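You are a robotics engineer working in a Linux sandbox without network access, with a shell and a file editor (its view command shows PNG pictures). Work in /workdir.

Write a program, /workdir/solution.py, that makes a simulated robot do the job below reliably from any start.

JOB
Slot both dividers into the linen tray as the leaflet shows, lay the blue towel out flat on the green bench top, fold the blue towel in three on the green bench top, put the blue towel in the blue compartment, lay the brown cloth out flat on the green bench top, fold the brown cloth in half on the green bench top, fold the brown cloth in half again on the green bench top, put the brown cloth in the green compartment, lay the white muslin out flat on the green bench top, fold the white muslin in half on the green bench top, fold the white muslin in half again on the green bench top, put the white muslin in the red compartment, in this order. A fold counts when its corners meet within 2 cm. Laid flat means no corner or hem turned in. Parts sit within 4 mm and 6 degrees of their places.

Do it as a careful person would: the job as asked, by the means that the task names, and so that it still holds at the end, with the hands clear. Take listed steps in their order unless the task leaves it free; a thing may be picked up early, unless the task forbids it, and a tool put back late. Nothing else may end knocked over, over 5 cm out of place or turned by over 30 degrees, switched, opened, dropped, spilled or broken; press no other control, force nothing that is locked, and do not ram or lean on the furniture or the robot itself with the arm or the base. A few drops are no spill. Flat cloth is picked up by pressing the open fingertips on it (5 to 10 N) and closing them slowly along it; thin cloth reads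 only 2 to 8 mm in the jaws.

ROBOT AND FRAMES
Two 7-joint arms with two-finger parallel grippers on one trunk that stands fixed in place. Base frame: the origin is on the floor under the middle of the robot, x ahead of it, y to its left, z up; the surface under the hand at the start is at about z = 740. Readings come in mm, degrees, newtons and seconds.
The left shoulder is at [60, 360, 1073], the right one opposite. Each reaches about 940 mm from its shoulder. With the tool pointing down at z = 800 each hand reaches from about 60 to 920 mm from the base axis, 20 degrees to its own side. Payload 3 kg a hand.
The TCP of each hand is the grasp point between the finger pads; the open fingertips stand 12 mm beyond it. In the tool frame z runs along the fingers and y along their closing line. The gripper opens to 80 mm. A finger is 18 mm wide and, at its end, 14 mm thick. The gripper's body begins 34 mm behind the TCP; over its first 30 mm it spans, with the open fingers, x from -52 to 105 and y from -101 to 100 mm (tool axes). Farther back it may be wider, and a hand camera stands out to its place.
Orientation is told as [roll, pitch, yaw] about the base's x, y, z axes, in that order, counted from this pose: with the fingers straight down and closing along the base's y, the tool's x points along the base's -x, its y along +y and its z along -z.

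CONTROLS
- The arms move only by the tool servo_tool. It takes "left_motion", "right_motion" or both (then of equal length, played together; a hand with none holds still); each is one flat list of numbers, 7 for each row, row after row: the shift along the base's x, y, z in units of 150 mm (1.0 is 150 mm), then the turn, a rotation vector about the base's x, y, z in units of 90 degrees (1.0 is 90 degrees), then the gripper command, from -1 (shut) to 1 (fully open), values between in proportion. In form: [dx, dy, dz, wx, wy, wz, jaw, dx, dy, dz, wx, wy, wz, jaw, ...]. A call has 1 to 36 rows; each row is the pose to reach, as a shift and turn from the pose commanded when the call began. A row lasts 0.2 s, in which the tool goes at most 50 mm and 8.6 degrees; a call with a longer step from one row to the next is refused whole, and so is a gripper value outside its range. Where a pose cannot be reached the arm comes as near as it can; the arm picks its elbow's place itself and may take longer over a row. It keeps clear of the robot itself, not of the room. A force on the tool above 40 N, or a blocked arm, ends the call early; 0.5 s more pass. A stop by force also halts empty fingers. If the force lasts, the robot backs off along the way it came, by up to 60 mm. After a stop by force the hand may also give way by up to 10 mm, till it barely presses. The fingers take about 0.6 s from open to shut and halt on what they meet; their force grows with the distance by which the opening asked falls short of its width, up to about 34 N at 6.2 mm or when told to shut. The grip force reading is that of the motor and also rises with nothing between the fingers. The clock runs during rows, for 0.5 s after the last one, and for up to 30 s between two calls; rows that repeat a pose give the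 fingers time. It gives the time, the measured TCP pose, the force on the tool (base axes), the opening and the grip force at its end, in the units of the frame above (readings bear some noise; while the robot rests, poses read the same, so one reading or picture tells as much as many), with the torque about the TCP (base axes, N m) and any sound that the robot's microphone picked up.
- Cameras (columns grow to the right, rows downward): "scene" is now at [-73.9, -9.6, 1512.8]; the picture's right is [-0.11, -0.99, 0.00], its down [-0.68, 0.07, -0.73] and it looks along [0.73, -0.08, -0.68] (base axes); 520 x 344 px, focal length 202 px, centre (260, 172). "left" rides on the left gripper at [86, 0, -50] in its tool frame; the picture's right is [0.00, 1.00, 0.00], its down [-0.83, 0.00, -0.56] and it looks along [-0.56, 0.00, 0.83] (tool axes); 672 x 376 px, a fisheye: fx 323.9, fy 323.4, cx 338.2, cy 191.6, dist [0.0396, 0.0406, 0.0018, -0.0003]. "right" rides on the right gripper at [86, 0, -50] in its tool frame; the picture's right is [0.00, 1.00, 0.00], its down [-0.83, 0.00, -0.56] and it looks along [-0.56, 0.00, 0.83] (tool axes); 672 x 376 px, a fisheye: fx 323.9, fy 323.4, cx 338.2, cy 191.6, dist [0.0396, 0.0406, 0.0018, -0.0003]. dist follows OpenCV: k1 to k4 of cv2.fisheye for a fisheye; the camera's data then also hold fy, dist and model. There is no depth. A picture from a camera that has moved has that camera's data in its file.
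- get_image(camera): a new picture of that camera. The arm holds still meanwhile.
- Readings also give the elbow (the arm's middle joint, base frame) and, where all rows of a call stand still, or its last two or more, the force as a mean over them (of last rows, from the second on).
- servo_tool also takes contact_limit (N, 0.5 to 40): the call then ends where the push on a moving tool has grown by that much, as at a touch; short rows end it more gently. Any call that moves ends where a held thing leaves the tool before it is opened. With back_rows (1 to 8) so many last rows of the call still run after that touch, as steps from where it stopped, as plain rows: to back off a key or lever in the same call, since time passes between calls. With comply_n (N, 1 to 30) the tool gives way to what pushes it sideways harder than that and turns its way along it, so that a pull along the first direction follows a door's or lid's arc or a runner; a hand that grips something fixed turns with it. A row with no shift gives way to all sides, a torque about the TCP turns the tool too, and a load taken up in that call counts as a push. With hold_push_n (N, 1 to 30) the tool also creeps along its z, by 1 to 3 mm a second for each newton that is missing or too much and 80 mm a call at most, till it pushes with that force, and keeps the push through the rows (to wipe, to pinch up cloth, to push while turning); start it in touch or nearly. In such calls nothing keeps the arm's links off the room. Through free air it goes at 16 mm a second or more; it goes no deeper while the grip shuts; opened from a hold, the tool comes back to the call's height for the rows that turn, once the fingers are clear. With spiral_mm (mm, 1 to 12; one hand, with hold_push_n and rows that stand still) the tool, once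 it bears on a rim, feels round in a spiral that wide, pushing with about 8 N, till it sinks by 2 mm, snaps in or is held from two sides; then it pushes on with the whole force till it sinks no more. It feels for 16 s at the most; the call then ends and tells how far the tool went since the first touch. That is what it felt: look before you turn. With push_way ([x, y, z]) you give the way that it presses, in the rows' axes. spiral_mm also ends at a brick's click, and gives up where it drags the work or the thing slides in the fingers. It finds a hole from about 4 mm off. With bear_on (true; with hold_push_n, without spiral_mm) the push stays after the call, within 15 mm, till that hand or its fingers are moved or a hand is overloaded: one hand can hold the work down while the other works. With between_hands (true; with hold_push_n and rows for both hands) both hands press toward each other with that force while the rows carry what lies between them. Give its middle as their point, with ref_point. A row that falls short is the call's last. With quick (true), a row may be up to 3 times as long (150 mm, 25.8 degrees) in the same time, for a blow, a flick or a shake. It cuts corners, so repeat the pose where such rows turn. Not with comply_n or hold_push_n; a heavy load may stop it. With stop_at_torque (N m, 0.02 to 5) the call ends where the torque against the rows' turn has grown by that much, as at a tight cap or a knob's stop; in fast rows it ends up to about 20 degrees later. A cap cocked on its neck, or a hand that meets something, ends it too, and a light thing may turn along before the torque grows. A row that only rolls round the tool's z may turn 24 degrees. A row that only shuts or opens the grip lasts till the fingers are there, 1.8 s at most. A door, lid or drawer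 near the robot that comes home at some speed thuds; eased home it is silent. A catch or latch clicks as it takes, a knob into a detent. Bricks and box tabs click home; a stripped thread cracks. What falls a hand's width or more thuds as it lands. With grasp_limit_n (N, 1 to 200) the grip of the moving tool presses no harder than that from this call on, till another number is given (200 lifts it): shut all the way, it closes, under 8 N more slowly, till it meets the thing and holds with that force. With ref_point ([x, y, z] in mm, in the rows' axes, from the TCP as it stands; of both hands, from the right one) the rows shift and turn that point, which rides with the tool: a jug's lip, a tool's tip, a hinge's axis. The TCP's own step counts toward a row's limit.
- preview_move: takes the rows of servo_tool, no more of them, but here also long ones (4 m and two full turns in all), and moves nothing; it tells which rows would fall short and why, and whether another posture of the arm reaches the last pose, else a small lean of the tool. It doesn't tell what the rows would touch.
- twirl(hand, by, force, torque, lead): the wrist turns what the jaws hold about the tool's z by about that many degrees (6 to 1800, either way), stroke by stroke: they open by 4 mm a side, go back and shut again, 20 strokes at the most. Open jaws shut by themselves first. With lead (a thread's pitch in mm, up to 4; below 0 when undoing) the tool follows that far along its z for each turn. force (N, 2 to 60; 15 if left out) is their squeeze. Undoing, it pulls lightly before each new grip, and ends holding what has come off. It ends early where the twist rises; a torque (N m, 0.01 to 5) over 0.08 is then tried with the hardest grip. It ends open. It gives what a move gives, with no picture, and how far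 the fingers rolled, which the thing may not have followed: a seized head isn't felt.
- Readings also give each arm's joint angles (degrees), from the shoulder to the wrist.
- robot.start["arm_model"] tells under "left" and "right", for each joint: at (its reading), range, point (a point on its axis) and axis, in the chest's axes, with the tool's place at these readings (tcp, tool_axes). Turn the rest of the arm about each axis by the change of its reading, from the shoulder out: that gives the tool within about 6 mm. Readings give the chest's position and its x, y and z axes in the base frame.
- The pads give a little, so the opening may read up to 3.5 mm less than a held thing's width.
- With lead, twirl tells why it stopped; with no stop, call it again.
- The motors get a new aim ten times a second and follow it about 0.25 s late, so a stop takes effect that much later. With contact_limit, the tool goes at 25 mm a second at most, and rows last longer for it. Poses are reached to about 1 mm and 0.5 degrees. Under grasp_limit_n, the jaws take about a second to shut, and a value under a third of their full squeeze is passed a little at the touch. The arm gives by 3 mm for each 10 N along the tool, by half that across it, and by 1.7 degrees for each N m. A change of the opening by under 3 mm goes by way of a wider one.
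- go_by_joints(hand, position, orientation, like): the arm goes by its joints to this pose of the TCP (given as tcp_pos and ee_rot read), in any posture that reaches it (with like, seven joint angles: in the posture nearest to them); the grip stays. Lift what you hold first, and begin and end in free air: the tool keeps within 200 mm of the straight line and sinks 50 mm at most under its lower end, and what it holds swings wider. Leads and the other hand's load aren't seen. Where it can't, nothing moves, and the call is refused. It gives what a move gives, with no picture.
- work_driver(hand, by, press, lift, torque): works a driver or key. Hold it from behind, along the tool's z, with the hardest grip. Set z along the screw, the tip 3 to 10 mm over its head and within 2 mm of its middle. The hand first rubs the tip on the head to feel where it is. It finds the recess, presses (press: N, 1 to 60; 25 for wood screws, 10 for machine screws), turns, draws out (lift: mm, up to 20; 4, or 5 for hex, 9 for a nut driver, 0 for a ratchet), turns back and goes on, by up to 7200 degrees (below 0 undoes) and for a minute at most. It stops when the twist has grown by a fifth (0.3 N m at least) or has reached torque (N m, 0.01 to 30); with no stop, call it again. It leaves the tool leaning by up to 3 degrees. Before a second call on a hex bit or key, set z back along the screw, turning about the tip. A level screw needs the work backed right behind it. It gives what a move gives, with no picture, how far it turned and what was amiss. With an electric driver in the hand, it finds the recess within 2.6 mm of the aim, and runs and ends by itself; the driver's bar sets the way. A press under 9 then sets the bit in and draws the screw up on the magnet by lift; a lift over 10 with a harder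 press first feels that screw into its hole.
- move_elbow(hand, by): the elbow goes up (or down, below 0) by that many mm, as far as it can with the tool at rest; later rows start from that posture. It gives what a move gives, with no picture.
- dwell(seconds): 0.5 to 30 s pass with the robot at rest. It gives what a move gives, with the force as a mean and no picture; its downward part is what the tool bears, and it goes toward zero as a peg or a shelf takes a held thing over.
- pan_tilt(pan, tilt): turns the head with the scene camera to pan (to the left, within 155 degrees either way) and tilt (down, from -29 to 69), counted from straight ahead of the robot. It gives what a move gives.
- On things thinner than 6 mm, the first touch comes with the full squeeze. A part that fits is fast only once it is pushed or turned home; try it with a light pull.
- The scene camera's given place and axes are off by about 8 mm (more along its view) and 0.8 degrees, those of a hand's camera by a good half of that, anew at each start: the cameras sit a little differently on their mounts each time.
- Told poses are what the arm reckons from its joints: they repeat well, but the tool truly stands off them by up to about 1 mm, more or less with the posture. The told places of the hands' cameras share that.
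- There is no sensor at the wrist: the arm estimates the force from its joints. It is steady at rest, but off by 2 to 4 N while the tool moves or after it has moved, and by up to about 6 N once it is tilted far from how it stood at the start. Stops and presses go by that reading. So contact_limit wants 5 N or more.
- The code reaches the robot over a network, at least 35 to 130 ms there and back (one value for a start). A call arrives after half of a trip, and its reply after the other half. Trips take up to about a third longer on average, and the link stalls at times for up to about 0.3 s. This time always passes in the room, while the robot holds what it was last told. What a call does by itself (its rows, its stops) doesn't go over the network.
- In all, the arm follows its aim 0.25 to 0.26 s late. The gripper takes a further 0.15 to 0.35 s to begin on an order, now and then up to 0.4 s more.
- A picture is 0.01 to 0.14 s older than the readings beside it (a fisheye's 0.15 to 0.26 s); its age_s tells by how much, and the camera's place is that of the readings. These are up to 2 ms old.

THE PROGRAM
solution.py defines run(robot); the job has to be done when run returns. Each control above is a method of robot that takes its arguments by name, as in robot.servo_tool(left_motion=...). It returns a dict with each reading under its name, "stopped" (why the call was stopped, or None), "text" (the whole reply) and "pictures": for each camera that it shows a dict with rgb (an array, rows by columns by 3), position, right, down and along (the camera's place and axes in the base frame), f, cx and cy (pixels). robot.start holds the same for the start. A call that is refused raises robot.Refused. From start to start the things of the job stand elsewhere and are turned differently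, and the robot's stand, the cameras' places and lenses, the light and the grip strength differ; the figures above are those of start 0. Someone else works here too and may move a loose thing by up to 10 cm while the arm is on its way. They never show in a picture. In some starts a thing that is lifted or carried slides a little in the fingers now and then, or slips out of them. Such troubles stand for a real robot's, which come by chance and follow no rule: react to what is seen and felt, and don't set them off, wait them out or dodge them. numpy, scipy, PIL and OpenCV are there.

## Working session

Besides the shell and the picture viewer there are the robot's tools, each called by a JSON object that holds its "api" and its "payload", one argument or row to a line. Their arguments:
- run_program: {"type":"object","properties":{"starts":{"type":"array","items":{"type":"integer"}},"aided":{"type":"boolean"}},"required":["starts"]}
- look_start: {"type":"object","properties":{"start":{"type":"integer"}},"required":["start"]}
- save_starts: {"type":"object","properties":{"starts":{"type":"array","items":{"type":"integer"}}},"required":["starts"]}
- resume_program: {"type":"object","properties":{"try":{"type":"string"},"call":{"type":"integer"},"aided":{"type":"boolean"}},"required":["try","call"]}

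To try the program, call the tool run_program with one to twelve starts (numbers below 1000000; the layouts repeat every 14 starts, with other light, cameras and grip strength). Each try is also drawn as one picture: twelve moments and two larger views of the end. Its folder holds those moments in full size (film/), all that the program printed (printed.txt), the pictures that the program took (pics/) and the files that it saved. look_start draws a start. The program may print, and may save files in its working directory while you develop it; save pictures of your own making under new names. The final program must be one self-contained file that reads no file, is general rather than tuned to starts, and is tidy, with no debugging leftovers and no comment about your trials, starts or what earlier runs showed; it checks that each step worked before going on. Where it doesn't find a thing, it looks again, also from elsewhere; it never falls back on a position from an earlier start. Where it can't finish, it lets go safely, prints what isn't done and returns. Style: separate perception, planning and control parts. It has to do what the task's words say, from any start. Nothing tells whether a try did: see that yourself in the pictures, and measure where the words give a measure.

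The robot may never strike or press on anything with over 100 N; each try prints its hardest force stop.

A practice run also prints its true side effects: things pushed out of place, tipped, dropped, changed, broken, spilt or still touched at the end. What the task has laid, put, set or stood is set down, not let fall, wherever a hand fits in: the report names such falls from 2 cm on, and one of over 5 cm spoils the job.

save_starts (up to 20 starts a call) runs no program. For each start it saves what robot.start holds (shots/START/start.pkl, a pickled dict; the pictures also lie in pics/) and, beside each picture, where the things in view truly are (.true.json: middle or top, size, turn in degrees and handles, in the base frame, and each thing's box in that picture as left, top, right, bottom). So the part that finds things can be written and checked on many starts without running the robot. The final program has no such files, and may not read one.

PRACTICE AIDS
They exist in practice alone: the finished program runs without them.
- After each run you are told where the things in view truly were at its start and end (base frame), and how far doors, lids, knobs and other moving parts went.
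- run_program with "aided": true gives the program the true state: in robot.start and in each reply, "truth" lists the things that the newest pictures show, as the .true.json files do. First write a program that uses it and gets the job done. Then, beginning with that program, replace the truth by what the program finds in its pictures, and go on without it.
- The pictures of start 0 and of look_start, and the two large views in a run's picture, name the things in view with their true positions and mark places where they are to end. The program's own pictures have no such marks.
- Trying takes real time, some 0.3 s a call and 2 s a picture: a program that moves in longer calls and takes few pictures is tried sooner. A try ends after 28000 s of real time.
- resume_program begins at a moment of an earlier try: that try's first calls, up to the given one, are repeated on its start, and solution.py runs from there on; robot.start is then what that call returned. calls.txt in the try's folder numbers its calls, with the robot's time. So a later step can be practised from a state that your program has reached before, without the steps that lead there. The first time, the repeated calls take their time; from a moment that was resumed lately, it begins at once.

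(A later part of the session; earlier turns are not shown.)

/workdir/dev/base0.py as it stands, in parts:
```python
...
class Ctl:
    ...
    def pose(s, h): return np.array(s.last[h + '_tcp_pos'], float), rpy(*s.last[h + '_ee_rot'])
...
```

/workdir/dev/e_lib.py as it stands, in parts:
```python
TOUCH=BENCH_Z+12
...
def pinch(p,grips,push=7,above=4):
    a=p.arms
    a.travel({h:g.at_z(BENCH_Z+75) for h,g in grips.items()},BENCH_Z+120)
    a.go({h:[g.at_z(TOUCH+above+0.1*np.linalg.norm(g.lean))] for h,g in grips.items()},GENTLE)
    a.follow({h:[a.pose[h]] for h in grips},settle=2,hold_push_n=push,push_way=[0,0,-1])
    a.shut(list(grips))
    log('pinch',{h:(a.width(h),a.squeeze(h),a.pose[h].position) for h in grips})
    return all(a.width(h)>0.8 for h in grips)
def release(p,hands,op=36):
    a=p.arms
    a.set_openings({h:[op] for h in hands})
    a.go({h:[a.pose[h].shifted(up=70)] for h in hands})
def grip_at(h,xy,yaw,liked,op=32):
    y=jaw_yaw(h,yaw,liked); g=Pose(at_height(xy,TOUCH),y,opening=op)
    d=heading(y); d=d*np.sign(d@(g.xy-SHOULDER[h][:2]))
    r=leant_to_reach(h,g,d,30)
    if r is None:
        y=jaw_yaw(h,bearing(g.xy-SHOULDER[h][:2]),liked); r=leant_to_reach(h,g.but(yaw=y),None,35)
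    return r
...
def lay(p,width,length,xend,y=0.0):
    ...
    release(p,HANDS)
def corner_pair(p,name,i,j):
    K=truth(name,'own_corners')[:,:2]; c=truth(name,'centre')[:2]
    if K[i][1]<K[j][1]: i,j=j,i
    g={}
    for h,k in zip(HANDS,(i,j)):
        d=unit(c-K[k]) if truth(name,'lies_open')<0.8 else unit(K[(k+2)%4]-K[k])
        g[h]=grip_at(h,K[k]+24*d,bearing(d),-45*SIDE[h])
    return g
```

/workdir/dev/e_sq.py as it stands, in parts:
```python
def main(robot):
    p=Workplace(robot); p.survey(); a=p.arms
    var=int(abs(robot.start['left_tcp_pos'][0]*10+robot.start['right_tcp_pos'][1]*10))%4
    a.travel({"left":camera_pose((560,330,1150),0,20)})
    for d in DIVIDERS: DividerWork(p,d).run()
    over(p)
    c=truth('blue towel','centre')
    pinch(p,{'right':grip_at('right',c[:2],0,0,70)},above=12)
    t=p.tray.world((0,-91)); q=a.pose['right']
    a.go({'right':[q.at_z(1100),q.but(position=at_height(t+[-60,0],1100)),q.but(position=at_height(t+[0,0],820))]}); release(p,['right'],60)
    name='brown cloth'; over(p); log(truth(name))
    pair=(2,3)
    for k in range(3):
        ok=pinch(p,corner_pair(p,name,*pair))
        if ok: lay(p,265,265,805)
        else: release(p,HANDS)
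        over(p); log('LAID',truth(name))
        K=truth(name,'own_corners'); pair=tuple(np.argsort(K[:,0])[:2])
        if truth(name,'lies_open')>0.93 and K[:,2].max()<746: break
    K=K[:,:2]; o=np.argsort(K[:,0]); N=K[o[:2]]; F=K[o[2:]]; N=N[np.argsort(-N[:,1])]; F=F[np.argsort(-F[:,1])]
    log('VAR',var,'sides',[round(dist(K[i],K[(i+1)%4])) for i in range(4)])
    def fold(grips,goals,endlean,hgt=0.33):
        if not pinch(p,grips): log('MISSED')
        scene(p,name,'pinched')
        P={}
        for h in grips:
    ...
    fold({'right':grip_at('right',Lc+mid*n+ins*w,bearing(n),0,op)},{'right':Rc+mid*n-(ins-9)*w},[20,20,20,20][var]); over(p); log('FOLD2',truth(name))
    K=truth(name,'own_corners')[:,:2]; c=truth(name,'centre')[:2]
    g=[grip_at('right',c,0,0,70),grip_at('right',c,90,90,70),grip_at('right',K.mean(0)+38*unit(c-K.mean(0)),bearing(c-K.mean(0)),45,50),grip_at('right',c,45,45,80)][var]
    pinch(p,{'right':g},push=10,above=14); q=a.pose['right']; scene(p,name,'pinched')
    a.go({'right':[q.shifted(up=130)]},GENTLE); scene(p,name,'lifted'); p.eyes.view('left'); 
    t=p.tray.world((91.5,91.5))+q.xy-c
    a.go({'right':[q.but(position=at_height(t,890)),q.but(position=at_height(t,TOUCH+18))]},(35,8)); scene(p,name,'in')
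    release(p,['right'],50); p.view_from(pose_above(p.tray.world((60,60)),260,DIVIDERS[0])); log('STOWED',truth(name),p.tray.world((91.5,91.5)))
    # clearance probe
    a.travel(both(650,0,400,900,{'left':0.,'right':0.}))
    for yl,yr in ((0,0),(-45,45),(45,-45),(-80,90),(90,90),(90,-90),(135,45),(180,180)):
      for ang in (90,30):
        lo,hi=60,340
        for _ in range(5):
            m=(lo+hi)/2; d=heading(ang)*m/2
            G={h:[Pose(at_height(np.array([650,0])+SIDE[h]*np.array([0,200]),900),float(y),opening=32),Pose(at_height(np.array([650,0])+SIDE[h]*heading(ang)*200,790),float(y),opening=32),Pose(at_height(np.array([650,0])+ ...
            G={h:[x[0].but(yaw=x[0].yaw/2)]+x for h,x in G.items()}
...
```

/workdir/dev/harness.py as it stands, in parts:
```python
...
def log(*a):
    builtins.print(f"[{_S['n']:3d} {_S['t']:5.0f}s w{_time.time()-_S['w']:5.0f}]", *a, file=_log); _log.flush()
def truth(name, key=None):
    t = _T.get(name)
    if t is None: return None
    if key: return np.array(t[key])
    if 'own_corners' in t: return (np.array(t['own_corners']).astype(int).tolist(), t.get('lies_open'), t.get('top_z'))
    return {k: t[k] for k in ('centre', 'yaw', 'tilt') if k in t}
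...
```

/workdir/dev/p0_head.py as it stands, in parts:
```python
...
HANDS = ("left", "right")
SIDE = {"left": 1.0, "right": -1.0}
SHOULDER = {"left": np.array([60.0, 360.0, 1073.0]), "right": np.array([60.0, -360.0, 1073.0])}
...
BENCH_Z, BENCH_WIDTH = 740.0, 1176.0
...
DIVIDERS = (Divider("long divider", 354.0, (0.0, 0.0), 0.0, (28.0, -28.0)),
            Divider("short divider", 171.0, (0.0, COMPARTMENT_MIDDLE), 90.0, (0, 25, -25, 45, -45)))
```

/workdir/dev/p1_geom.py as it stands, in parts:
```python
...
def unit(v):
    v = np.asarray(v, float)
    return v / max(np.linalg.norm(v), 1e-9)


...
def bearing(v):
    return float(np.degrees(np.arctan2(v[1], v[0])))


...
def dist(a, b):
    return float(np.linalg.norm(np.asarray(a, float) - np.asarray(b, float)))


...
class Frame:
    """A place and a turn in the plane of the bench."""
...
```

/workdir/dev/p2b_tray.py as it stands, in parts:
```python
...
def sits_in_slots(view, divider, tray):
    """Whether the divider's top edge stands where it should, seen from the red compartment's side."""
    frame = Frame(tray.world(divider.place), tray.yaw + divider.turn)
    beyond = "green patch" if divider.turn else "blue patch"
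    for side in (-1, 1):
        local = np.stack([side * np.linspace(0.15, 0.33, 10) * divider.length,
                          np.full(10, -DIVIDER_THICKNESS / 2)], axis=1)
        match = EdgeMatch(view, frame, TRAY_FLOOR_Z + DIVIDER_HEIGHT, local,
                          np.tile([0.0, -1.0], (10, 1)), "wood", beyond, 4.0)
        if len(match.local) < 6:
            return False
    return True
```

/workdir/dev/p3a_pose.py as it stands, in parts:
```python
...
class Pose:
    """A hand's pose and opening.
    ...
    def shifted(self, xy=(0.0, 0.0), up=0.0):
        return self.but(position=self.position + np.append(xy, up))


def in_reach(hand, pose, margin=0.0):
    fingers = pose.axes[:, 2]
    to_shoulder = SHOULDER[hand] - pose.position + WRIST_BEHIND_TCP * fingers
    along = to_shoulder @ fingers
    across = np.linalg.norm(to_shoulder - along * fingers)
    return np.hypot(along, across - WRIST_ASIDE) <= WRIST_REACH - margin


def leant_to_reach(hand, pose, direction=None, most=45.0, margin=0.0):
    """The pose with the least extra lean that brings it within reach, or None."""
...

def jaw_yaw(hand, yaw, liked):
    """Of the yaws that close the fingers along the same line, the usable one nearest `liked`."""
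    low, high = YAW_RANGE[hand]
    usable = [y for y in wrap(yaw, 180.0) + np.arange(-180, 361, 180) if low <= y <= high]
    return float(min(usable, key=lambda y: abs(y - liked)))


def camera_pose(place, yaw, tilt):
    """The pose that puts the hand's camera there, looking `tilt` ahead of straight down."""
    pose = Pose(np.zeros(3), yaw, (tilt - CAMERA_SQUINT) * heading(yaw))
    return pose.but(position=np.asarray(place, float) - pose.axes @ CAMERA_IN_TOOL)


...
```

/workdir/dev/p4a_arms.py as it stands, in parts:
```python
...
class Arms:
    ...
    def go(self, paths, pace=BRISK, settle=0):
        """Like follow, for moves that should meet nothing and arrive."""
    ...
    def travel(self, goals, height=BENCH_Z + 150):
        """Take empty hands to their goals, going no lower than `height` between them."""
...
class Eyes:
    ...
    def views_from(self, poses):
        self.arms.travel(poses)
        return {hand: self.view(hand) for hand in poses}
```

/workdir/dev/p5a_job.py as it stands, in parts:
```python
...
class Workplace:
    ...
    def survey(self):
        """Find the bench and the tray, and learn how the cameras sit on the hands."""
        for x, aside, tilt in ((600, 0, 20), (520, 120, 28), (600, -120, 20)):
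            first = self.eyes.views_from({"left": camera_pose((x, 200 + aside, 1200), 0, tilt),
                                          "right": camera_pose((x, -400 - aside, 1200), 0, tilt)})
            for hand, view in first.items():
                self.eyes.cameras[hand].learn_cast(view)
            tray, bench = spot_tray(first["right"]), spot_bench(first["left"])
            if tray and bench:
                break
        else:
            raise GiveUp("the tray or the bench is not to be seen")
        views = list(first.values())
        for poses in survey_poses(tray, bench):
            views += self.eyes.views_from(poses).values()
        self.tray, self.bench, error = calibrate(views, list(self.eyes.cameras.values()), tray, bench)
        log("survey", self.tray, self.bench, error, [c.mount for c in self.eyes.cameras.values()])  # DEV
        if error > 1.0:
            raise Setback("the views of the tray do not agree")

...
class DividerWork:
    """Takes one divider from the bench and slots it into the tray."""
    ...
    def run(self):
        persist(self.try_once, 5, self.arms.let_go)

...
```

{"api": "run_program", "payload": {
  "starts": [5,13,1,8,3],
  "aided": true
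}}

```text
start 5: the program ran to its end; ended at 115 s after 63 calls; force stops 0; side effects: none; picture: runs/010_start5/film.png
truly, at the start (base frame, mm): long divider middle [745.0, -336.0, 761.0], turned -88.0 degrees; short divider middle [897.0, -150.0, 761.0], turned -10.0 degrees; blue towel middle [713.0, -184.0, 758.0], its own corners [[783.0, -79.0, 741.0], [674.0, -122.0, 741.0], [659.0, -182.0, 783.0], [770.0, -229.0, 741.0]], 26% lying open; green bench top top [913.0, -195.0, 740.0], turned -90.0 degrees; blue compartment top [756.0, -666.0, 746.0], turned -90.0 degrees; brown cloth middle [768.0, 59.0, 756.0], its own corners [[838.0, 99.0, 741.0], [757.0, 159.0, 766.0], [649.0, 34.0, 741.0], [869.0, -18.0, 742.0]], 36% lying open; green compartment top [847.0, -483.0, 746.0], turned -90.0 degrees; white muslin middle [714.0, 287.0, 755.0], its own corners [[792.0, 309.0, 741.0], [724.0, 347.0, 749.0], [572.0, 301.0, 741.0], [772.0, 172.0, 741.0]], 40% lying open; red compartment top [664.0, -483.0, 746.0], turned -90.0 degrees
truly, at the end (base frame, mm): long divider middle [759.0, -574.0, 767.0], turned -90.0 degrees; short divider middle [758.0, -482.0, 767.0], turned 0.0 degrees; blue towel middle [761.0, -655.0, 767.0], its own corners [[829.0, -609.0, 747.0], [680.0, -591.0, 759.0], [619.0, -636.0, 751.0], [846.0, -699.0, 747.0]], 22% lying open; green bench top top [913.0, -195.0, 740.0], turned -90.0 degrees; blue compartment top [758.0, -666.0, 746.0], turned -90.0 degrees; brown cloth middle [768.0, 59.0, 756.0], its own corners [[838.0, 99.0, 741.0], [757.0, 159.0, 766.0], [649.0, 34.0, 741.0], [869.0, -18.0, 742.0]], 36% lying open; green compartment top [850.0, -482.0, 746.0], turned -90.0 degrees; white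 muslin middle [714.0, 287.0, 755.0], its own corners [[792.0, 309.0, 741.0], [724.0, 347.0, 749.0], [572.0, 301.0, 741.0], [772.0, 172.0, 741.0]], 40% lying open; red compartment top [667.0, -483.0, 746.0], turned -90.0 degrees; gift box left lid wing middle [634.0, -54.0, 581.0], turned to 0.0 degrees (shut 90.0, open 0.0); gift box left back ear middle [624.0, -155.0, 581.0], turned to 0.0 degrees (shut 90.0, open 0.0); tray leaflet middle [1124.0, -280.0, 873.0], turned -76.0 degrees; gift box left side middle [623.0, -257.0, 581.0], turned to 0.0 degrees (shut 90.0, open 0.0)
truly, parts that move: gift box left front ear turns from 90 (shut) to 0 (open) degrees: -0 at the start, -0 to -0 on the way, -0 at the end; gift box left side turns from 90 (shut) to 0 (open) degrees: 0 at the start, 0 to 0 on the way, 0 at the end; gift box left back ear turns from 90 (shut) to 0 (open) degrees: 0 at the start, 0 to 0 on the way, 0 at the end; gift box left lid wing turns from 90 (shut) to 0 (open) degrees: 0 at the start, 0 to 0 on the way, 0 at the end
main
    ok=pinch(p,corner_pair(p,name,*pair))
  File "solution.py", line 910, in pinch
    a.travel({h:g.at_z(BENCH_Z+75) for h,g in grips.items()},BENCH_Z+120)
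    ~~~~~~~~^^^^^^^^^^^^^^^^^^^^^^^^^^^^^^^^^^^^^^^^^^^^^^^^^^^^^^^^^^^^^
  File "solution.py", line 700, in travel
    self.go({hand: [path[i] for i in useful] for hand, path in paths.items()}, FAST, settle=2)
    ~~~~~~~^^^^^^^^^^^^^^^^^^^^^^^^^^^^^^^^^^^^^^^^^^^^^^^^^^^^^^^^^^^^^^^^^^^^^^^^^^^^^^^^^^^
  File "solution.py", line 675, in go
    raise Setback(f"the {hand} hand fell short")
<run_path>.Setback: the left hand fell short

start 13: the program ran to its end; ended at 94 s after 61 calls; force stops 0; side effects: none; picture: runs/010_start13/film.png
truly, at the start (base frame, mm): long divider middle [759.0, -340.0, 761.0], turned -85.0 degrees; short divider middle [911.0, -213.0, 761.0], turned -35.0 degrees; blue towel middle [726.0, -179.0, 758.0], its own corners [[792.0, -81.0, 741.0], [708.0, -140.0, 741.0], [675.0, -220.0, 782.0], [823.0, -264.0, 741.0]], 27% lying open; green bench top top [913.0, -195.0, 740.0], turned -90.0 degrees; blue compartment top [756.0, -666.0, 746.0], turned -90.0 degrees; brown cloth middle [828.0, 57.0, 759.0], its own corners [[885.0, 78.0, 741.0], [799.0, 153.0, 768.0], [730.0, 59.0, 741.0], [874.0, -14.0, 742.0]], 31% lying open; green compartment top [847.0, -483.0, 746.0], turned -90.0 degrees; white muslin middle [729.0, 310.0, 756.0], its own corners [[788.0, 328.0, 741.0], [724.0, 387.0, 741.0], [583.0, 308.0, 742.0], [798.0, 219.0, 741.0]], 38% lying open; red compartment top [664.0, -483.0, 746.0], turned -90.0 degrees; linen tray middle [756.0, -575.0, 760.0], turned -90.0 degrees
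truly, at the end (base frame, mm): long divider middle [757.0, -576.0, 767.0], turned -90.0 degrees; short divider middle [757.0, -485.0, 767.0], turned 0.0 degrees; blue towel middle [763.0, -682.0, 772.0], its own corners [[848.0, -645.0, 747.0], [749.0, -683.0, 747.0], [657.0, -646.0, 747.0], [777.0, -725.0, 747.0]], 18% lying open; green bench top top [913.0, -195.0, 740.0], turned -90.0 degrees; blue compartment top [757.0, -667.0, 746.0], turned -90.0 degrees; brown cloth middle [828.0, 57.0, 759.0], its own corners [[885.0, 78.0, 741.0], [799.0, 153.0, 768.0], [730.0, 59.0, 741.0], [874.0, -14.0, 742.0]], 31% lying open; green compartment top [848.0, -484.0, 746.0], turned -90.0 degrees; white muslin middle [729.0, 310.0, 756.0], its own corners [[788.0, 328.0, 741.0], [724.0, 387.0, 741.0], [583.0, 308.0, 742.0], [798.0, 219.0, 741.0]], 38% lying open; red compartment top [665.0, -484.0, 746.0], turned -90.0 degrees
truly, parts that move: gift box left front ear turns from 90 (shut) to 0 (open) degrees: -0 at the start, -0 to -0 on the way, -0 at the end; gift box left side turns from 90 (shut) to 0 (open) degrees: 0 at the start, 0 to 0 on the way, 0 at the end; gift box left back ear turns from 90 (shut) to 0 (open) degrees: 0 at the start, 0 to 0 on the way, 0 at the end; gift box left lid wing turns from 90 (shut) to 0 (open) degrees: 0 at the start, 0 to 0 on the way, 0 at the end
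Traceback (most recent call last):
  File "solution.py", line 899, in run
    try: main(Spy(robot))
         ~~~~^^^^^^^^^^^^
  File "solution.py", line 966, in main
    ok=pinch(p,corner_pair(p,name,*pair))
  File "solution.py", line 910, in pinch
    a.travel({h:g.at_z(BENCH_Z+75) for h,g in grips.items()},BENCH_Z+120)
                ^^^^^^
AttributeError: 'NoneType' object has no attribute 'at_z'

start 1: the program ran to its end; ended at 26 s after 24 calls; force stops 0; side effects: none; picture: runs/010_start1/film.png
truly, at the start (base frame, mm): long divider middle [767.0, -244.0, 761.0], turned -93.0 degrees; short divider middle [872.0, -72.0, 761.0], turned -10.0 degrees; blue towel middle [721.0, -78.0, 759.0], its own corners [[780.0, 25.0, 743.0], [694.0, -36.0, 741.0], [650.0, -92.0, 775.0], [830.0, -178.0, 741.0]], 29% lying open; blue compartment top [756.0, -566.0, 746.0], turned -90.0 degrees; brown cloth middle [740.0, 169.0, 757.0], its own corners [[821.0, 200.0, 741.0], [735.0, 267.0, 767.0], [635.0, 155.0, 741.0], [835.0, 87.0, 742.0]], 38% lying open; green compartment top [847.0, -383.0, 746.0], turned -90.0 degrees; white muslin middle [725.0, 428.0, 755.0], its own corners [[781.0, 446.0, 741.0], [722.0, 487.0, 752.0], [581.0, 422.0, 741.0], [795.0, 344.0, 741.0]], 37% lying open; red compartment top [664.0, -383.0, 746.0], turned -90.0 degrees; linen tray middle [756.0, -475.0, 760.0], turned -90.0 degrees; gift box left front ear middle [623.0, -259.0, 581.0], turned to -0.0 degrees (shut 90.0, open 0.0); gift box left lid wing middle [634.0, 46.0, 581.0], turned to 0.0 degrees (shut 90.0, open 0.0); gift box left side middle [623.0, -157.0, 581.0], turned to 0.0 degrees (shut 90.0, open 0.0)
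truly, at the end (base frame, mm): long divider middle [767.0, -244.0, 761.0], turned -93.0 degrees; short divider middle [872.0, -72.0, 761.0], turned -10.0 degrees; blue towel middle [721.0, -78.0, 759.0], its own corners [[780.0, 25.0, 743.0], [694.0, -36.0, 741.0], [650.0, -92.0, 775.0], [830.0, -178.0, 741.0]], 29% lying open; green bench top top [913.0, -95.0, 740.0], turned -90.0 degrees; blue compartment top [756.0, -566.0, 746.0], turned -90.0 degrees; brown cloth middle [740.0, 169.0, 757.0], its own corners [[821.0, 200.0, 741.0], [735.0, 267.0, 767.0], [635.0, 155.0, 741.0], [835.0, 87.0, 742.0]], 38% lying open; green compartment top [847.0, -383.0, 746.0], turned -90.0 degrees; white muslin middle [725.0, 428.0, 755.0], its own corners [[781.0, 446.0, 741.0], [722.0, 487.0, 752.0], [581.0, 422.0, 741.0], [795.0, 344.0, 741.0]], 37% lying open; red compartment top [664.0, -383.0, 746.0], turned -90.0 degrees; tray leaflet middle [1113.0, -192.0, 873.0], turned -76.0 degrees
truly, parts that move: gift box left front ear turns from 90 (shut) to 0 (open) degrees: -0 at the start, -0 to -0 on the way, -0 at the end; gift box left lid wing turns from 90 (shut) to 0 (open) degrees: 0 at the start, 0 to 0 on the way, 0 at the end; gift box left side turns from 90 (shut) to 0 (open) degrees: 0 at the start, 0 to 0 on the way, 0 at the end
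Traceback (most recent call last):
  File "solution.py", line 899, in run
    try: main(Spy(robot))
         ~~~~^^^^^^^^^^^^
  File "solution.py", line 957, in main
    for d in DIVIDERS: DividerWork(p,d).run()
                       ~~~~~~~~~~~~~~~~~~~~^^
  File "solution.py", line 795, in run
    persist(self.try_once, 5, self.arms.let_go)
    ~~~~~~~^^^^^^^^^^^^^^^^^^^^^^^^^^^^^^^^^^^^
  File "solution.py", line 785, in persist
    raise GiveUp(str(last))
<run_path>.GiveUp: the right hand fell short

start 8: the program ran to its end; ended at 78 s after 61 calls; force stops 0; side effects: none; picture: runs/010_start8/film.png
truly, at the start (base frame, mm): long divider middle [761.0, -332.0, 761.0], turned -88.0 degrees; short divider middle [917.0, -175.0, 761.0], turned 28.0 degrees; blue towel middle [694.0, -177.0, 758.0], its own corners [[747.0, -75.0, 741.0], [673.0, -130.0, 741.0], [632.0, -197.0, 789.0], [798.0, -273.0, 741.0]], 28% lying open; green bench top top [913.0, -195.0, 740.0], turned -90.0 degrees; blue compartment top [756.0, -666.0, 746.0], turned -90.0 degrees; brown cloth middle [776.0, 62.0, 757.0], its own corners [[840.0, 96.0, 741.0], [747.0, 164.0, 768.0], [677.0, 61.0, 745.0], [831.0, -22.0, 741.0]], 34% lying open; green compartment top [847.0, -483.0, 746.0], turned -90.0 degrees; white muslin middle [748.0, 314.0, 758.0], its own corners [[812.0, 323.0, 741.0], [754.0, 369.0, 742.0], [640.0, 316.0, 742.0], [814.0, 223.0, 741.0]], 30% lying open; red compartment top [664.0, -483.0, 746.0], turned -90.0 degrees
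truly, at the end (base frame, mm): long divider middle [756.0, -576.0, 767.0], turned -90.0 degrees; short divider middle [917.0, -175.0, 761.0], turned 28.0 degrees; blue towel middle [694.0, -177.0, 758.0], its own corners [[747.0, -75.0, 741.0], [673.0, -130.0, 741.0], [632.0, -197.0, 789.0], [798.0, -273.0, 741.0]], 28% lying open; green bench top top [913.0, -195.0, 740.0], turned -90.0 degrees; blue compartment top [757.0, -667.0, 746.0], turned -90.0 degrees; brown cloth middle [776.0, 62.0, 757.0], its own corners [[840.0, 96.0, 741.0], [747.0, 164.0, 768.0], [677.0, 61.0, 745.0], [831.0, -22.0, 741.0]], 34% lying open; green compartment top [849.0, -484.0, 746.0], turned -90.0 degrees; white muslin middle [748.0, 314.0, 758.0], its own corners [[812.0, 323.0, 741.0], [754.0, 369.0, 742.0], [640.0, 316.0, 742.0], [814.0, 223.0, 741.0]], 30% lying open; red compartment top [666.0, -484.0, 746.0], turned -90.0 degrees; gift box left side middle [623.0, -257.0, 581.0], turned to 0.0 degrees (shut 90.0, open 0.0); gift box left front ear middle [623.0, -359.0, 581.0], turned to -0.0 degrees (shut 90.0, open 0.0); gift box left back ear middle [624.0, -155.0, 581.0], turned to 0.0 degrees (shut 90.0, open 0.0); gift box left lid wing middle [634.0, -54.0, 581.0], turned to 0.0 degrees (shut 90.0, open 0.0); linen tray middle [757.0, -575.0, 760.0], turned -90.0 degrees
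truly, parts that move: gift box left front ear turns from 90 (shut) to 0 (open) degrees: -0 at the start, -0 to -0 on the way, -0 at the end; gift box left side turns from 90 (shut) to 0 (open) degrees: 0 at the start, 0 to 0 on the way, 0 at the end; gift box left back ear turns from 90 (shut) to 0 (open) degrees: 0 at the start, 0 to 0 on the way, 0 at the end; gift box left lid wing turns from 90 (shut) to 0 (open) degrees: 0 at the start, 0 to 0 on the way, 0 at the end
Traceback (most recent call last):
  File "solution.py", line 899, in run
    try: main(Spy(robot))
         ~~~~^^^^^^^^^^^^
  File "solution.py", line 957, in main
    for d in DIVIDERS: DividerWork(p,d).run()
                       ~~~~~~~~~~~~~~~~~~~~^^
  File "solution.py", line 795, in run
    persist(self.try_once, 5, self.arms.let_go)
    ~~~~~~~^^^^^^^^^^^^^^^^^^^^^^^^^^^^^^^^^^^^
  File "solution.py", line 785, in persist
    raise GiveUp(str(last))
<run_path>.GiveUp: the long divider is no longer where it was

start 3: the program ran to its end; ended at 111 s after 62 calls; force stops 0; side effects: none; picture: runs/010_start3/film.png
truly, at the start (base frame, mm): long divider middle [763.0, -334.0, 761.0], turned -87.0 degrees; short divider middle [890.0, -216.0, 761.0], turned 27.0 degrees; blue towel middle [686.0, -165.0, 759.0], its own corners [[763.0, -83.0, 742.0], [663.0, -123.0, 741.0], [628.0, -143.0, 768.0], [775.0, -251.0, 741.0]], 24% lying open; green bench top top [913.0, -195.0, 740.0], turned -90.0 degrees; blue compartment top [756.0, -666.0, 746.0], turned -90.0 degrees; brown cloth middle [796.0, 91.0, 755.0], its own corners [[876.0, 143.0, 741.0], [755.0, 180.0, 768.0], [690.0, 69.0, 741.0], [893.0, -3.0, 742.0]], 38% lying open; green compartment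 top [847.0, -483.0, 746.0], turned -90.0 degrees; white muslin middle [714.0, 287.0, 755.0], its own corners [[792.0, 309.0, 741.0], [724.0, 347.0, 749.0], [572.0, 301.0, 741.0], [772.0, 172.0, 741.0]], 40% lying open; red compartment top [664.0, -483.0, 746.0], turned -90.0 degrees; linen tray middle [756.0, -575.0, 760.0], turned -90.0 degrees
truly, at the end (base frame, mm): long divider middle [760.0, -573.0, 767.0], turned -90.0 degrees; short divider middle [759.0, -481.0, 767.0], turned 0.0 degrees; blue towel middle [763.0, -665.0, 770.0], its own corners [[844.0, -638.0, 747.0], [722.0, -664.0, 749.0], [720.0, -656.0, 747.0], [792.0, -728.0, 747.0]], 16% lying open; green bench top top [913.0, -195.0, 740.0], turned -90.0 degrees; blue compartment top [759.0, -665.0, 746.0], turned -90.0 degrees; brown cloth middle [796.0, 91.0, 755.0], its own corners [[876.0, 143.0, 741.0], [755.0, 180.0, 768.0], [690.0, 69.0, 741.0], [893.0, -3.0, 742.0]], 38% lying open; green compartment top [851.0, -482.0, 746.0], turned -90.0 degrees; white muslin middle [714.0, 287.0, 755.0], its own corners [[792.0, 309.0, 741.0], [724.0, 347.0, 749.0], [572.0, 301.0, 741.0], [772.0, 172.0, 741.0]], 40% lying open; red compartment top [668.0, -481.0, 746.0], turned -90.0 degrees
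truly, parts that move: gift box left front ear turns from 90 (shut) to 0 (open) degrees: -0 at the start, -0 to -0 on the way, -0 at the end; gift box left side turns from 90 (shut) to 0 (open) degrees: 0 at the start, 0 to 0 on the way, 0 at the end; gift box left back ear turns from 90 (shut) to 0 (open) degrees: 0 at the start, 0 to 0 on the way, 0 at the end; gift box left lid wing turns from 90 (shut) to 0 (open) degrees: 0 at the start, 0 to 0 on the way, 0 at the end
Traceback (most recent call last):
  File "solution.py", line 899, in run
    try: main(Spy(robot))
         ~~~~^^^^^^^^^^^^
  File "solution.py", line 966, in main
    ok=pinch(p,corner_pair(p,name,*pair))
  File "solution.py", line 910, in pinch
    a.travel({h:g.at_z(BENCH_Z+75) for h,g in grips.items()},BENCH_Z+120)
                ^^^^^^
AttributeError: 'NoneType' object has no attribute 'at_z'
```

```bash
cd /workdir; cat > dev/lg.sh <<'EOF'
#!/bin/bash
# lg.sh rundir [width] : log lines without call lines
grep -v '^ ' $1/log.txt | sed -e 's/Frame(origin=array(//g; s/np.float64//g; s/array//g; s/\(\.[0-9][0-9]\)[0-9]*/\1/g' | cut -c1-${2:-170}
EOF
chmod +x dev/lg.sh; for s in 5 8 3; do echo "== $s"; dev/lg.sh runs/010_start$s | grep -v -e survey -e rough | head -24; done;  dev/lg.sh runs/010_start13 | grep -e sunk -e spir; grep '^   \.' runs/010_start1/log.txt | sed -n 8,10p | cut -c1-200;  grep '^   \.' runs/010_start5/log.txt | tail -1 | cut -c1-250
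```

```text
== 5
[ 18    20s w   43] tray [ 756.7, -573.7]), yaw=(0.01)) {'centre': [756.0, -575.0, 760.0], 'yaw': -90.0, 'tilt': 0}
[ 20    21s w   47] fine [ 743.1, -335.2]), yaw=(1.49)) {'centre': [745.0, -336.0, 761.0], 'yaw': -88.0, 'tilt': 0}
[ 26    35s w   69] sunk [ 0.5 -0.  13.1]
[ 27    54s w  122] spiral [ 1.1  0.1 -0.7]
[ 32    62s w  139] tray [ 758.8, -573.1]), yaw=(0.13)) {'centre': [758.0, -574.0, 760.0], 'yaw': -90.0, 'tilt': 0}
[ 32    62s w  139] SEATED {'centre': [758.0, -574.0, 767.0], 'yaw': -90.0, 'tilt': 0}
[ 37    69s w  152] tray [ 759. , -572.9]), yaw=(0.12)) {'centre': [758.0, -574.0, 760.0], 'yaw': -90.0, 'tilt': 0}
[ 39    71s w  158] fine [ 897.2, -150.3]), yaw=(80.21)) {'centre': [897.0, -150.0, 761.0], 'yaw': -10.0, 'tilt': 0}
[ 45    86s w  186] sunk [-0.3  0.  -0.2]
[ 49    91s w  197] tray [ 759. , -572.9]), yaw=(0.18)) {'centre': [758.0, -574.0, 760.0], 'yaw': -90.0, 'tilt': 0}
[ 49    91s w  197] SEATED {'centre': [758.0, -482.0, 767.0], 'yaw': 0.0, 'tilt': 0}
[ 56   101s w  247] pinch {'right': (6.9, 25.2, ([ 713.9, -183.8,  762.9]))}
[ 62   112s w  310] ([[838, 99, 741], [757, 159, 766], [649, 34, 741], [869, -18, 742]], 0.36, 793.0)
[ 63   115s w  314] Traceback (most recent call last):
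<run_path>.Setback: the left hand fell short

[ 63   115s w  314] END
== 8
[ 18    19s w   45] tray [ 757.6, -576.7]), yaw=(0.06)) {'centre': [756.0, -575.0, 760.0], 'yaw': -90.0, 'tilt': 0}
[ 20    21s w   49] fine [ 761.9, -333.1]), yaw=(1.87)) {'centre': [761.0, -332.0, 761.0], 'yaw': -88.0, 'tilt': 0}
[ 26    34s w   73] sunk [ 0.3  0.3 14. ]
[ 27    38s w   82] spiral [-0.1 -0.4  0.1]
[ 32    44s w   93] tray [ 758.8, -577. ]), yaw=(0.25)) {'centre': [757.0, -575.0, 760.0], 'yaw': -90.0, 'tilt': 0}
[ 32    44s w   93] SETBACK the long divider does not sit in its slots
[ 37    51s w  105] tray [ 758.9, -577.6]), yaw=(0.11)) {'centre': [757.0, -575.0, 760.0], 'yaw': -90.0, 'tilt': 0}
[ 39    52s w  110] fine None {'centre': [756.0, -576.0, 767.0], 'yaw': -90.0, 'tilt': 0}
[ 39    52s w  110] SETBACK the long divider is no longer where it was
[ 44    58s w  123] tray [ 759. , -577.5]), yaw=(0.12)) {'centre': [757.0, -575.0, 760.0], 'yaw': -90.0, 'tilt': 0}
[ 46    60s w  128] fine None {'centre': [756.0, -576.0, 767.0], 'yaw': -90.0, 'tilt': 0}
[ 46    60s w  128] SETBACK the long divider is no longer where it was
[ 51    66s w  141] tray [ 760.2, -577.5]), yaw=(0.16)) {'centre': [757.0, -575.0, 760.0], 'yaw': -90.0, 'tilt': 0}
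[ 53    68s w  145] fine None {'centre': [756.0, -576.0, 767.0], 'yaw': -90.0, 'tilt': 0}
[ 53    68s w  145] SETBACK the long divider is no longer where it was
[ 58    75s w  156] tray [ 759.1, -577.6]), yaw=(0.12)) {'centre': [757.0, -575.0, 760.0], 'yaw': -90.0, 'tilt': 0}
[ 60    76s w  160] fine None {'centre': [756.0, -576.0, 767.0], 'yaw': -90.0, 'tilt': 0}
[ 60    76s w  160] SETBACK the long divider is no longer where it was
[ 61    78s w  162] Traceback (most recent call last):
<run_path>.GiveUp: the long divider is no longer where it was

[ 61    78s w  162] END
== 3
[ 18    21s w   44] tray [ 757.6, -573.7]), yaw=(0.01)) {'centre': [756.0, -575.0, 760.0], 'yaw': -90.0, 'tilt': 0}
[ 20    22s w   49] fine [ 762.5, -333. ]), yaw=(2.85)) {'centre': [763.0, -334.0, 761.0], 'yaw': -87.0, 'tilt': 0}
[ 26    36s w   72] sunk [-0.5  0.3 13.4]
[ 27    55s w  121] spiral [ 1.6  1.1 -0.7]
[ 32    62s w  137] tray [ 759.2, -572.5]), yaw=(-0.05)) {'centre': [758.0, -573.0, 760.0], 'yaw': -90.0, 'tilt': 0}
[ 32    62s w  137] SEATED {'centre': [759.0, -573.0, 767.0], 'yaw': -90.0, 'tilt': 0}
[ 37    69s w  150] tray [ 759. , -571.8]), yaw=(-0.05)) {'centre': [758.0, -573.0, 760.0], 'yaw': -90.0, 'tilt': 0}
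[ 39    71s w  155] fine [ 890.7, -215.1]), yaw=(-63.26)) {'centre': [890.0, -216.0, 761.0], 'yaw': 27.0, 'tilt': 0}
[ 45    85s w  186] sunk [ 0.8 -0.7 -0.4]
[ 49    90s w  196] tray [ 760.7, -572.5]), yaw=(-0.12)) {'centre': [759.0, -573.0, 760.0], 'yaw': -90.0, 'tilt': 0}
[ 49    90s w  196] SEATED {'centre': [759.0, -481.0, 767.0], 'yaw': 0.0, 'tilt': 0}
[ 56   100s w  249] pinch {'right': (7.8, 22.0, ([ 685.8, -165. ,  759.1]))}
[ 62   110s w  321] ([[876, 143, 741], [755, 180, 768], [690, 69, 741], [893, -3, 742]], 0.38, 788.0)
[ 62   110s w  321] Traceback (most recent call last):
AttributeError: 'NoneType' object has no attribute 'at_z'

[ 62   110s w  321] END
[ 26    35s w   74] sunk [ 0.5  0.1 -0.1]
[ 44    66s w  136] sunk [0.1 0.3 0.6]
   .  16   18.1 2  l[ 630.9  329.9 1083.5][-0. 14.  0.] F[0. 0. 0.] w80.1 g0 r[ 781.2 -136.8 1035.3][ 2. 27. 94.] F[1. 1. 0.] w80.1 g0 
   .  17   18.9 3 {'quick': True} r[ 781.2 -136.8 1035.6][ 2. 27. 94.] F[1. 1. 0.] w80.1 g0 
   .  18   20.0 2  l[ 630.9  330.1 1087. ][-0. 14.  0.] F[ 0.  0. -0.] w80.1 g0 r[ 780.1 -136.9 1038.7][ 2. 27. 94.] F[1. 0. 0.] w80.1 g0 
   .  63  115.2 7 {'quick': True} l[671.9  39.2 859.9][ 0.  0. 12.] F[-0. -0. -1.] w32.2 g0 r[831.7 -21.2 895.4][  2. -24.  21.] F[-0. -1.  2.] w32.4 g0 
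```

```bash
cd /workdir/dev; python3 - <<'EOF'
s=open('p3a_pose.py').read()
s=s.replace('''def jaw_yaw(''','''def drawn_into_reach(hand, pose):
    """The pose, moved level toward the shoulder as far as need be."""
    step = 5.0 * unit(SHOULDER[hand][:2] - pose.xy)
    moved = (pose.shifted(i * step) for i in range(80))
    return next((p for p in moved if in_reach(hand, p, margin=3.0)), pose)


def jaw_yaw(''')
open('p3a_pose.py','w').write(s)
s=open('p4a_arms.py').read()
s=s.replace("        self.arms.travel(poses)\n","        self.arms.travel({hand: drawn_into_reach(hand, pose) for hand, pose in poses.items()})\n")
open('p4a_arms.py','w').write(s)
s=open('p2b_tray.py').read()
s=s.replace('"wood", beyond, 4.0)','"wood", beyond, 7.0)')
open('p2b_tray.py','w').write(s)
s=open('p5a_job.py').read()
s=s.replace('''        if error > 1.0:''','''        __import__("pickle").dump((self.tray.__dict__, self.bench.__dict__, {h: c.__dict__ for h, c in self.eyes.cameras.items()}), open("cal.pkl", "wb"))  # DEV
        if error > 1.0:''')
open('p5a_job.py','w').write(s)
s=open('e_lib.py').read()
s=s[:s.index('def corner_pair')]+'''def corner_grip(h,name,k):
    K=truth(name,'own_corners')[:,:2]; c=truth(name,'centre')[:2]
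    d=unit(c-K[k])
    return grip_at(h,K[k]+24*d,bearing(d),-45*SIDE[h])
def corner_pair(p,name,i,j):
    K=truth(name,'own_corners')[:,:2]
    if K[i][1]<K[j][1]: i,j=j,i
    return {h:corner_grip(h,name,k) for h,k in zip(HANDS,(i,j))}
def best_pair(p,name):
    K=truth(name,'own_corners'); best=None
    for i in range(4):
        j=(i+1)%4; g=corner_pair(p,name,i,j)
        if None in g.values() or min(K[i][0],K[j][0])<528: continue
        d=dist(K[i][:2],K[j][:2])
        if d<215: continue
        sc=-max(K[i][2],K[j][2])-sum(np.linalg.norm(x.lean) for x in g.values())/3+abs(K[i][1]-K[j][1])/10
        if best is None or sc>best[0]: best=(sc,g,i,j)
    log('pair',best and best[2:]); return best and best[1]
def trail(p,h,length,x=690,y0=0):
    a=p.arms; s=SIDE[h]; yaw=jaw_yaw(h,0,0)+90*s*0
    def P(y,z): 
        q=Pose(np.array([x,y0+y,z],float),a.pose[h].yaw,(0,0),0.0); return leant_to_reach(h,q,None,70)
    top=BENCH_Z+length+20
    a.go({h:[leant_to_reach(h,a.pose[h].shifted(up=110),None,40),P(s*(length/2+40),top)]},settle=3)
    a.go({h:[P(-s*(length/2-60),TOUCH+30),P(-s*(length/2-20),TOUCH+8)]},(40,8))
    release(p,[h])
'''
open('e_lib.py','w').write(s)
s=open('e_sq.py').read()
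a=s.index('    # clearance probe'); probe=s[a:]; s=s[:a]
s=s.replace('''    a.travel({"left":camera_pose((560,330,1150),0,20)})
    for d in DIVIDERS: DividerWork(p,d).run()
''','    if var==0: probe(p,robot)\n')
s=s.replace('''    pair=(2,3)
    for k in range(3):
        ok=pinch(p,corner_pair(p,name,*pair))
        if ok: lay(p,265,265,805)
        else: release(p,HANDS)
''','''    for k in range(5):
        g=best_pair(p,name) if k else None
        if not g:
            K=truth(name,'own_corners'); i=2 if k==0 else int(np.argmin(K[:,0]+5*K[:,2])); h='left' if K[i][1]>0 else 'right'
            if pinch(p,{h:corner_grip(h,name,i)}): trail(p,h,375,y0=-30)
            else: release(p,[h])
        elif pinch(p,g): lay(p,265,265,805)
        else: release(p,HANDS)
''').replace("; pair=tuple(np.argsort(K[:,0])[:2])","")
s+='def probe(p,robot):\n    a=p.arms; why=""\n'+probe
open('e_sq.py','w').write(s)
EOF
./build.sh e_lib.py e_sq.py
```

```text
1044 ../solution.py
```

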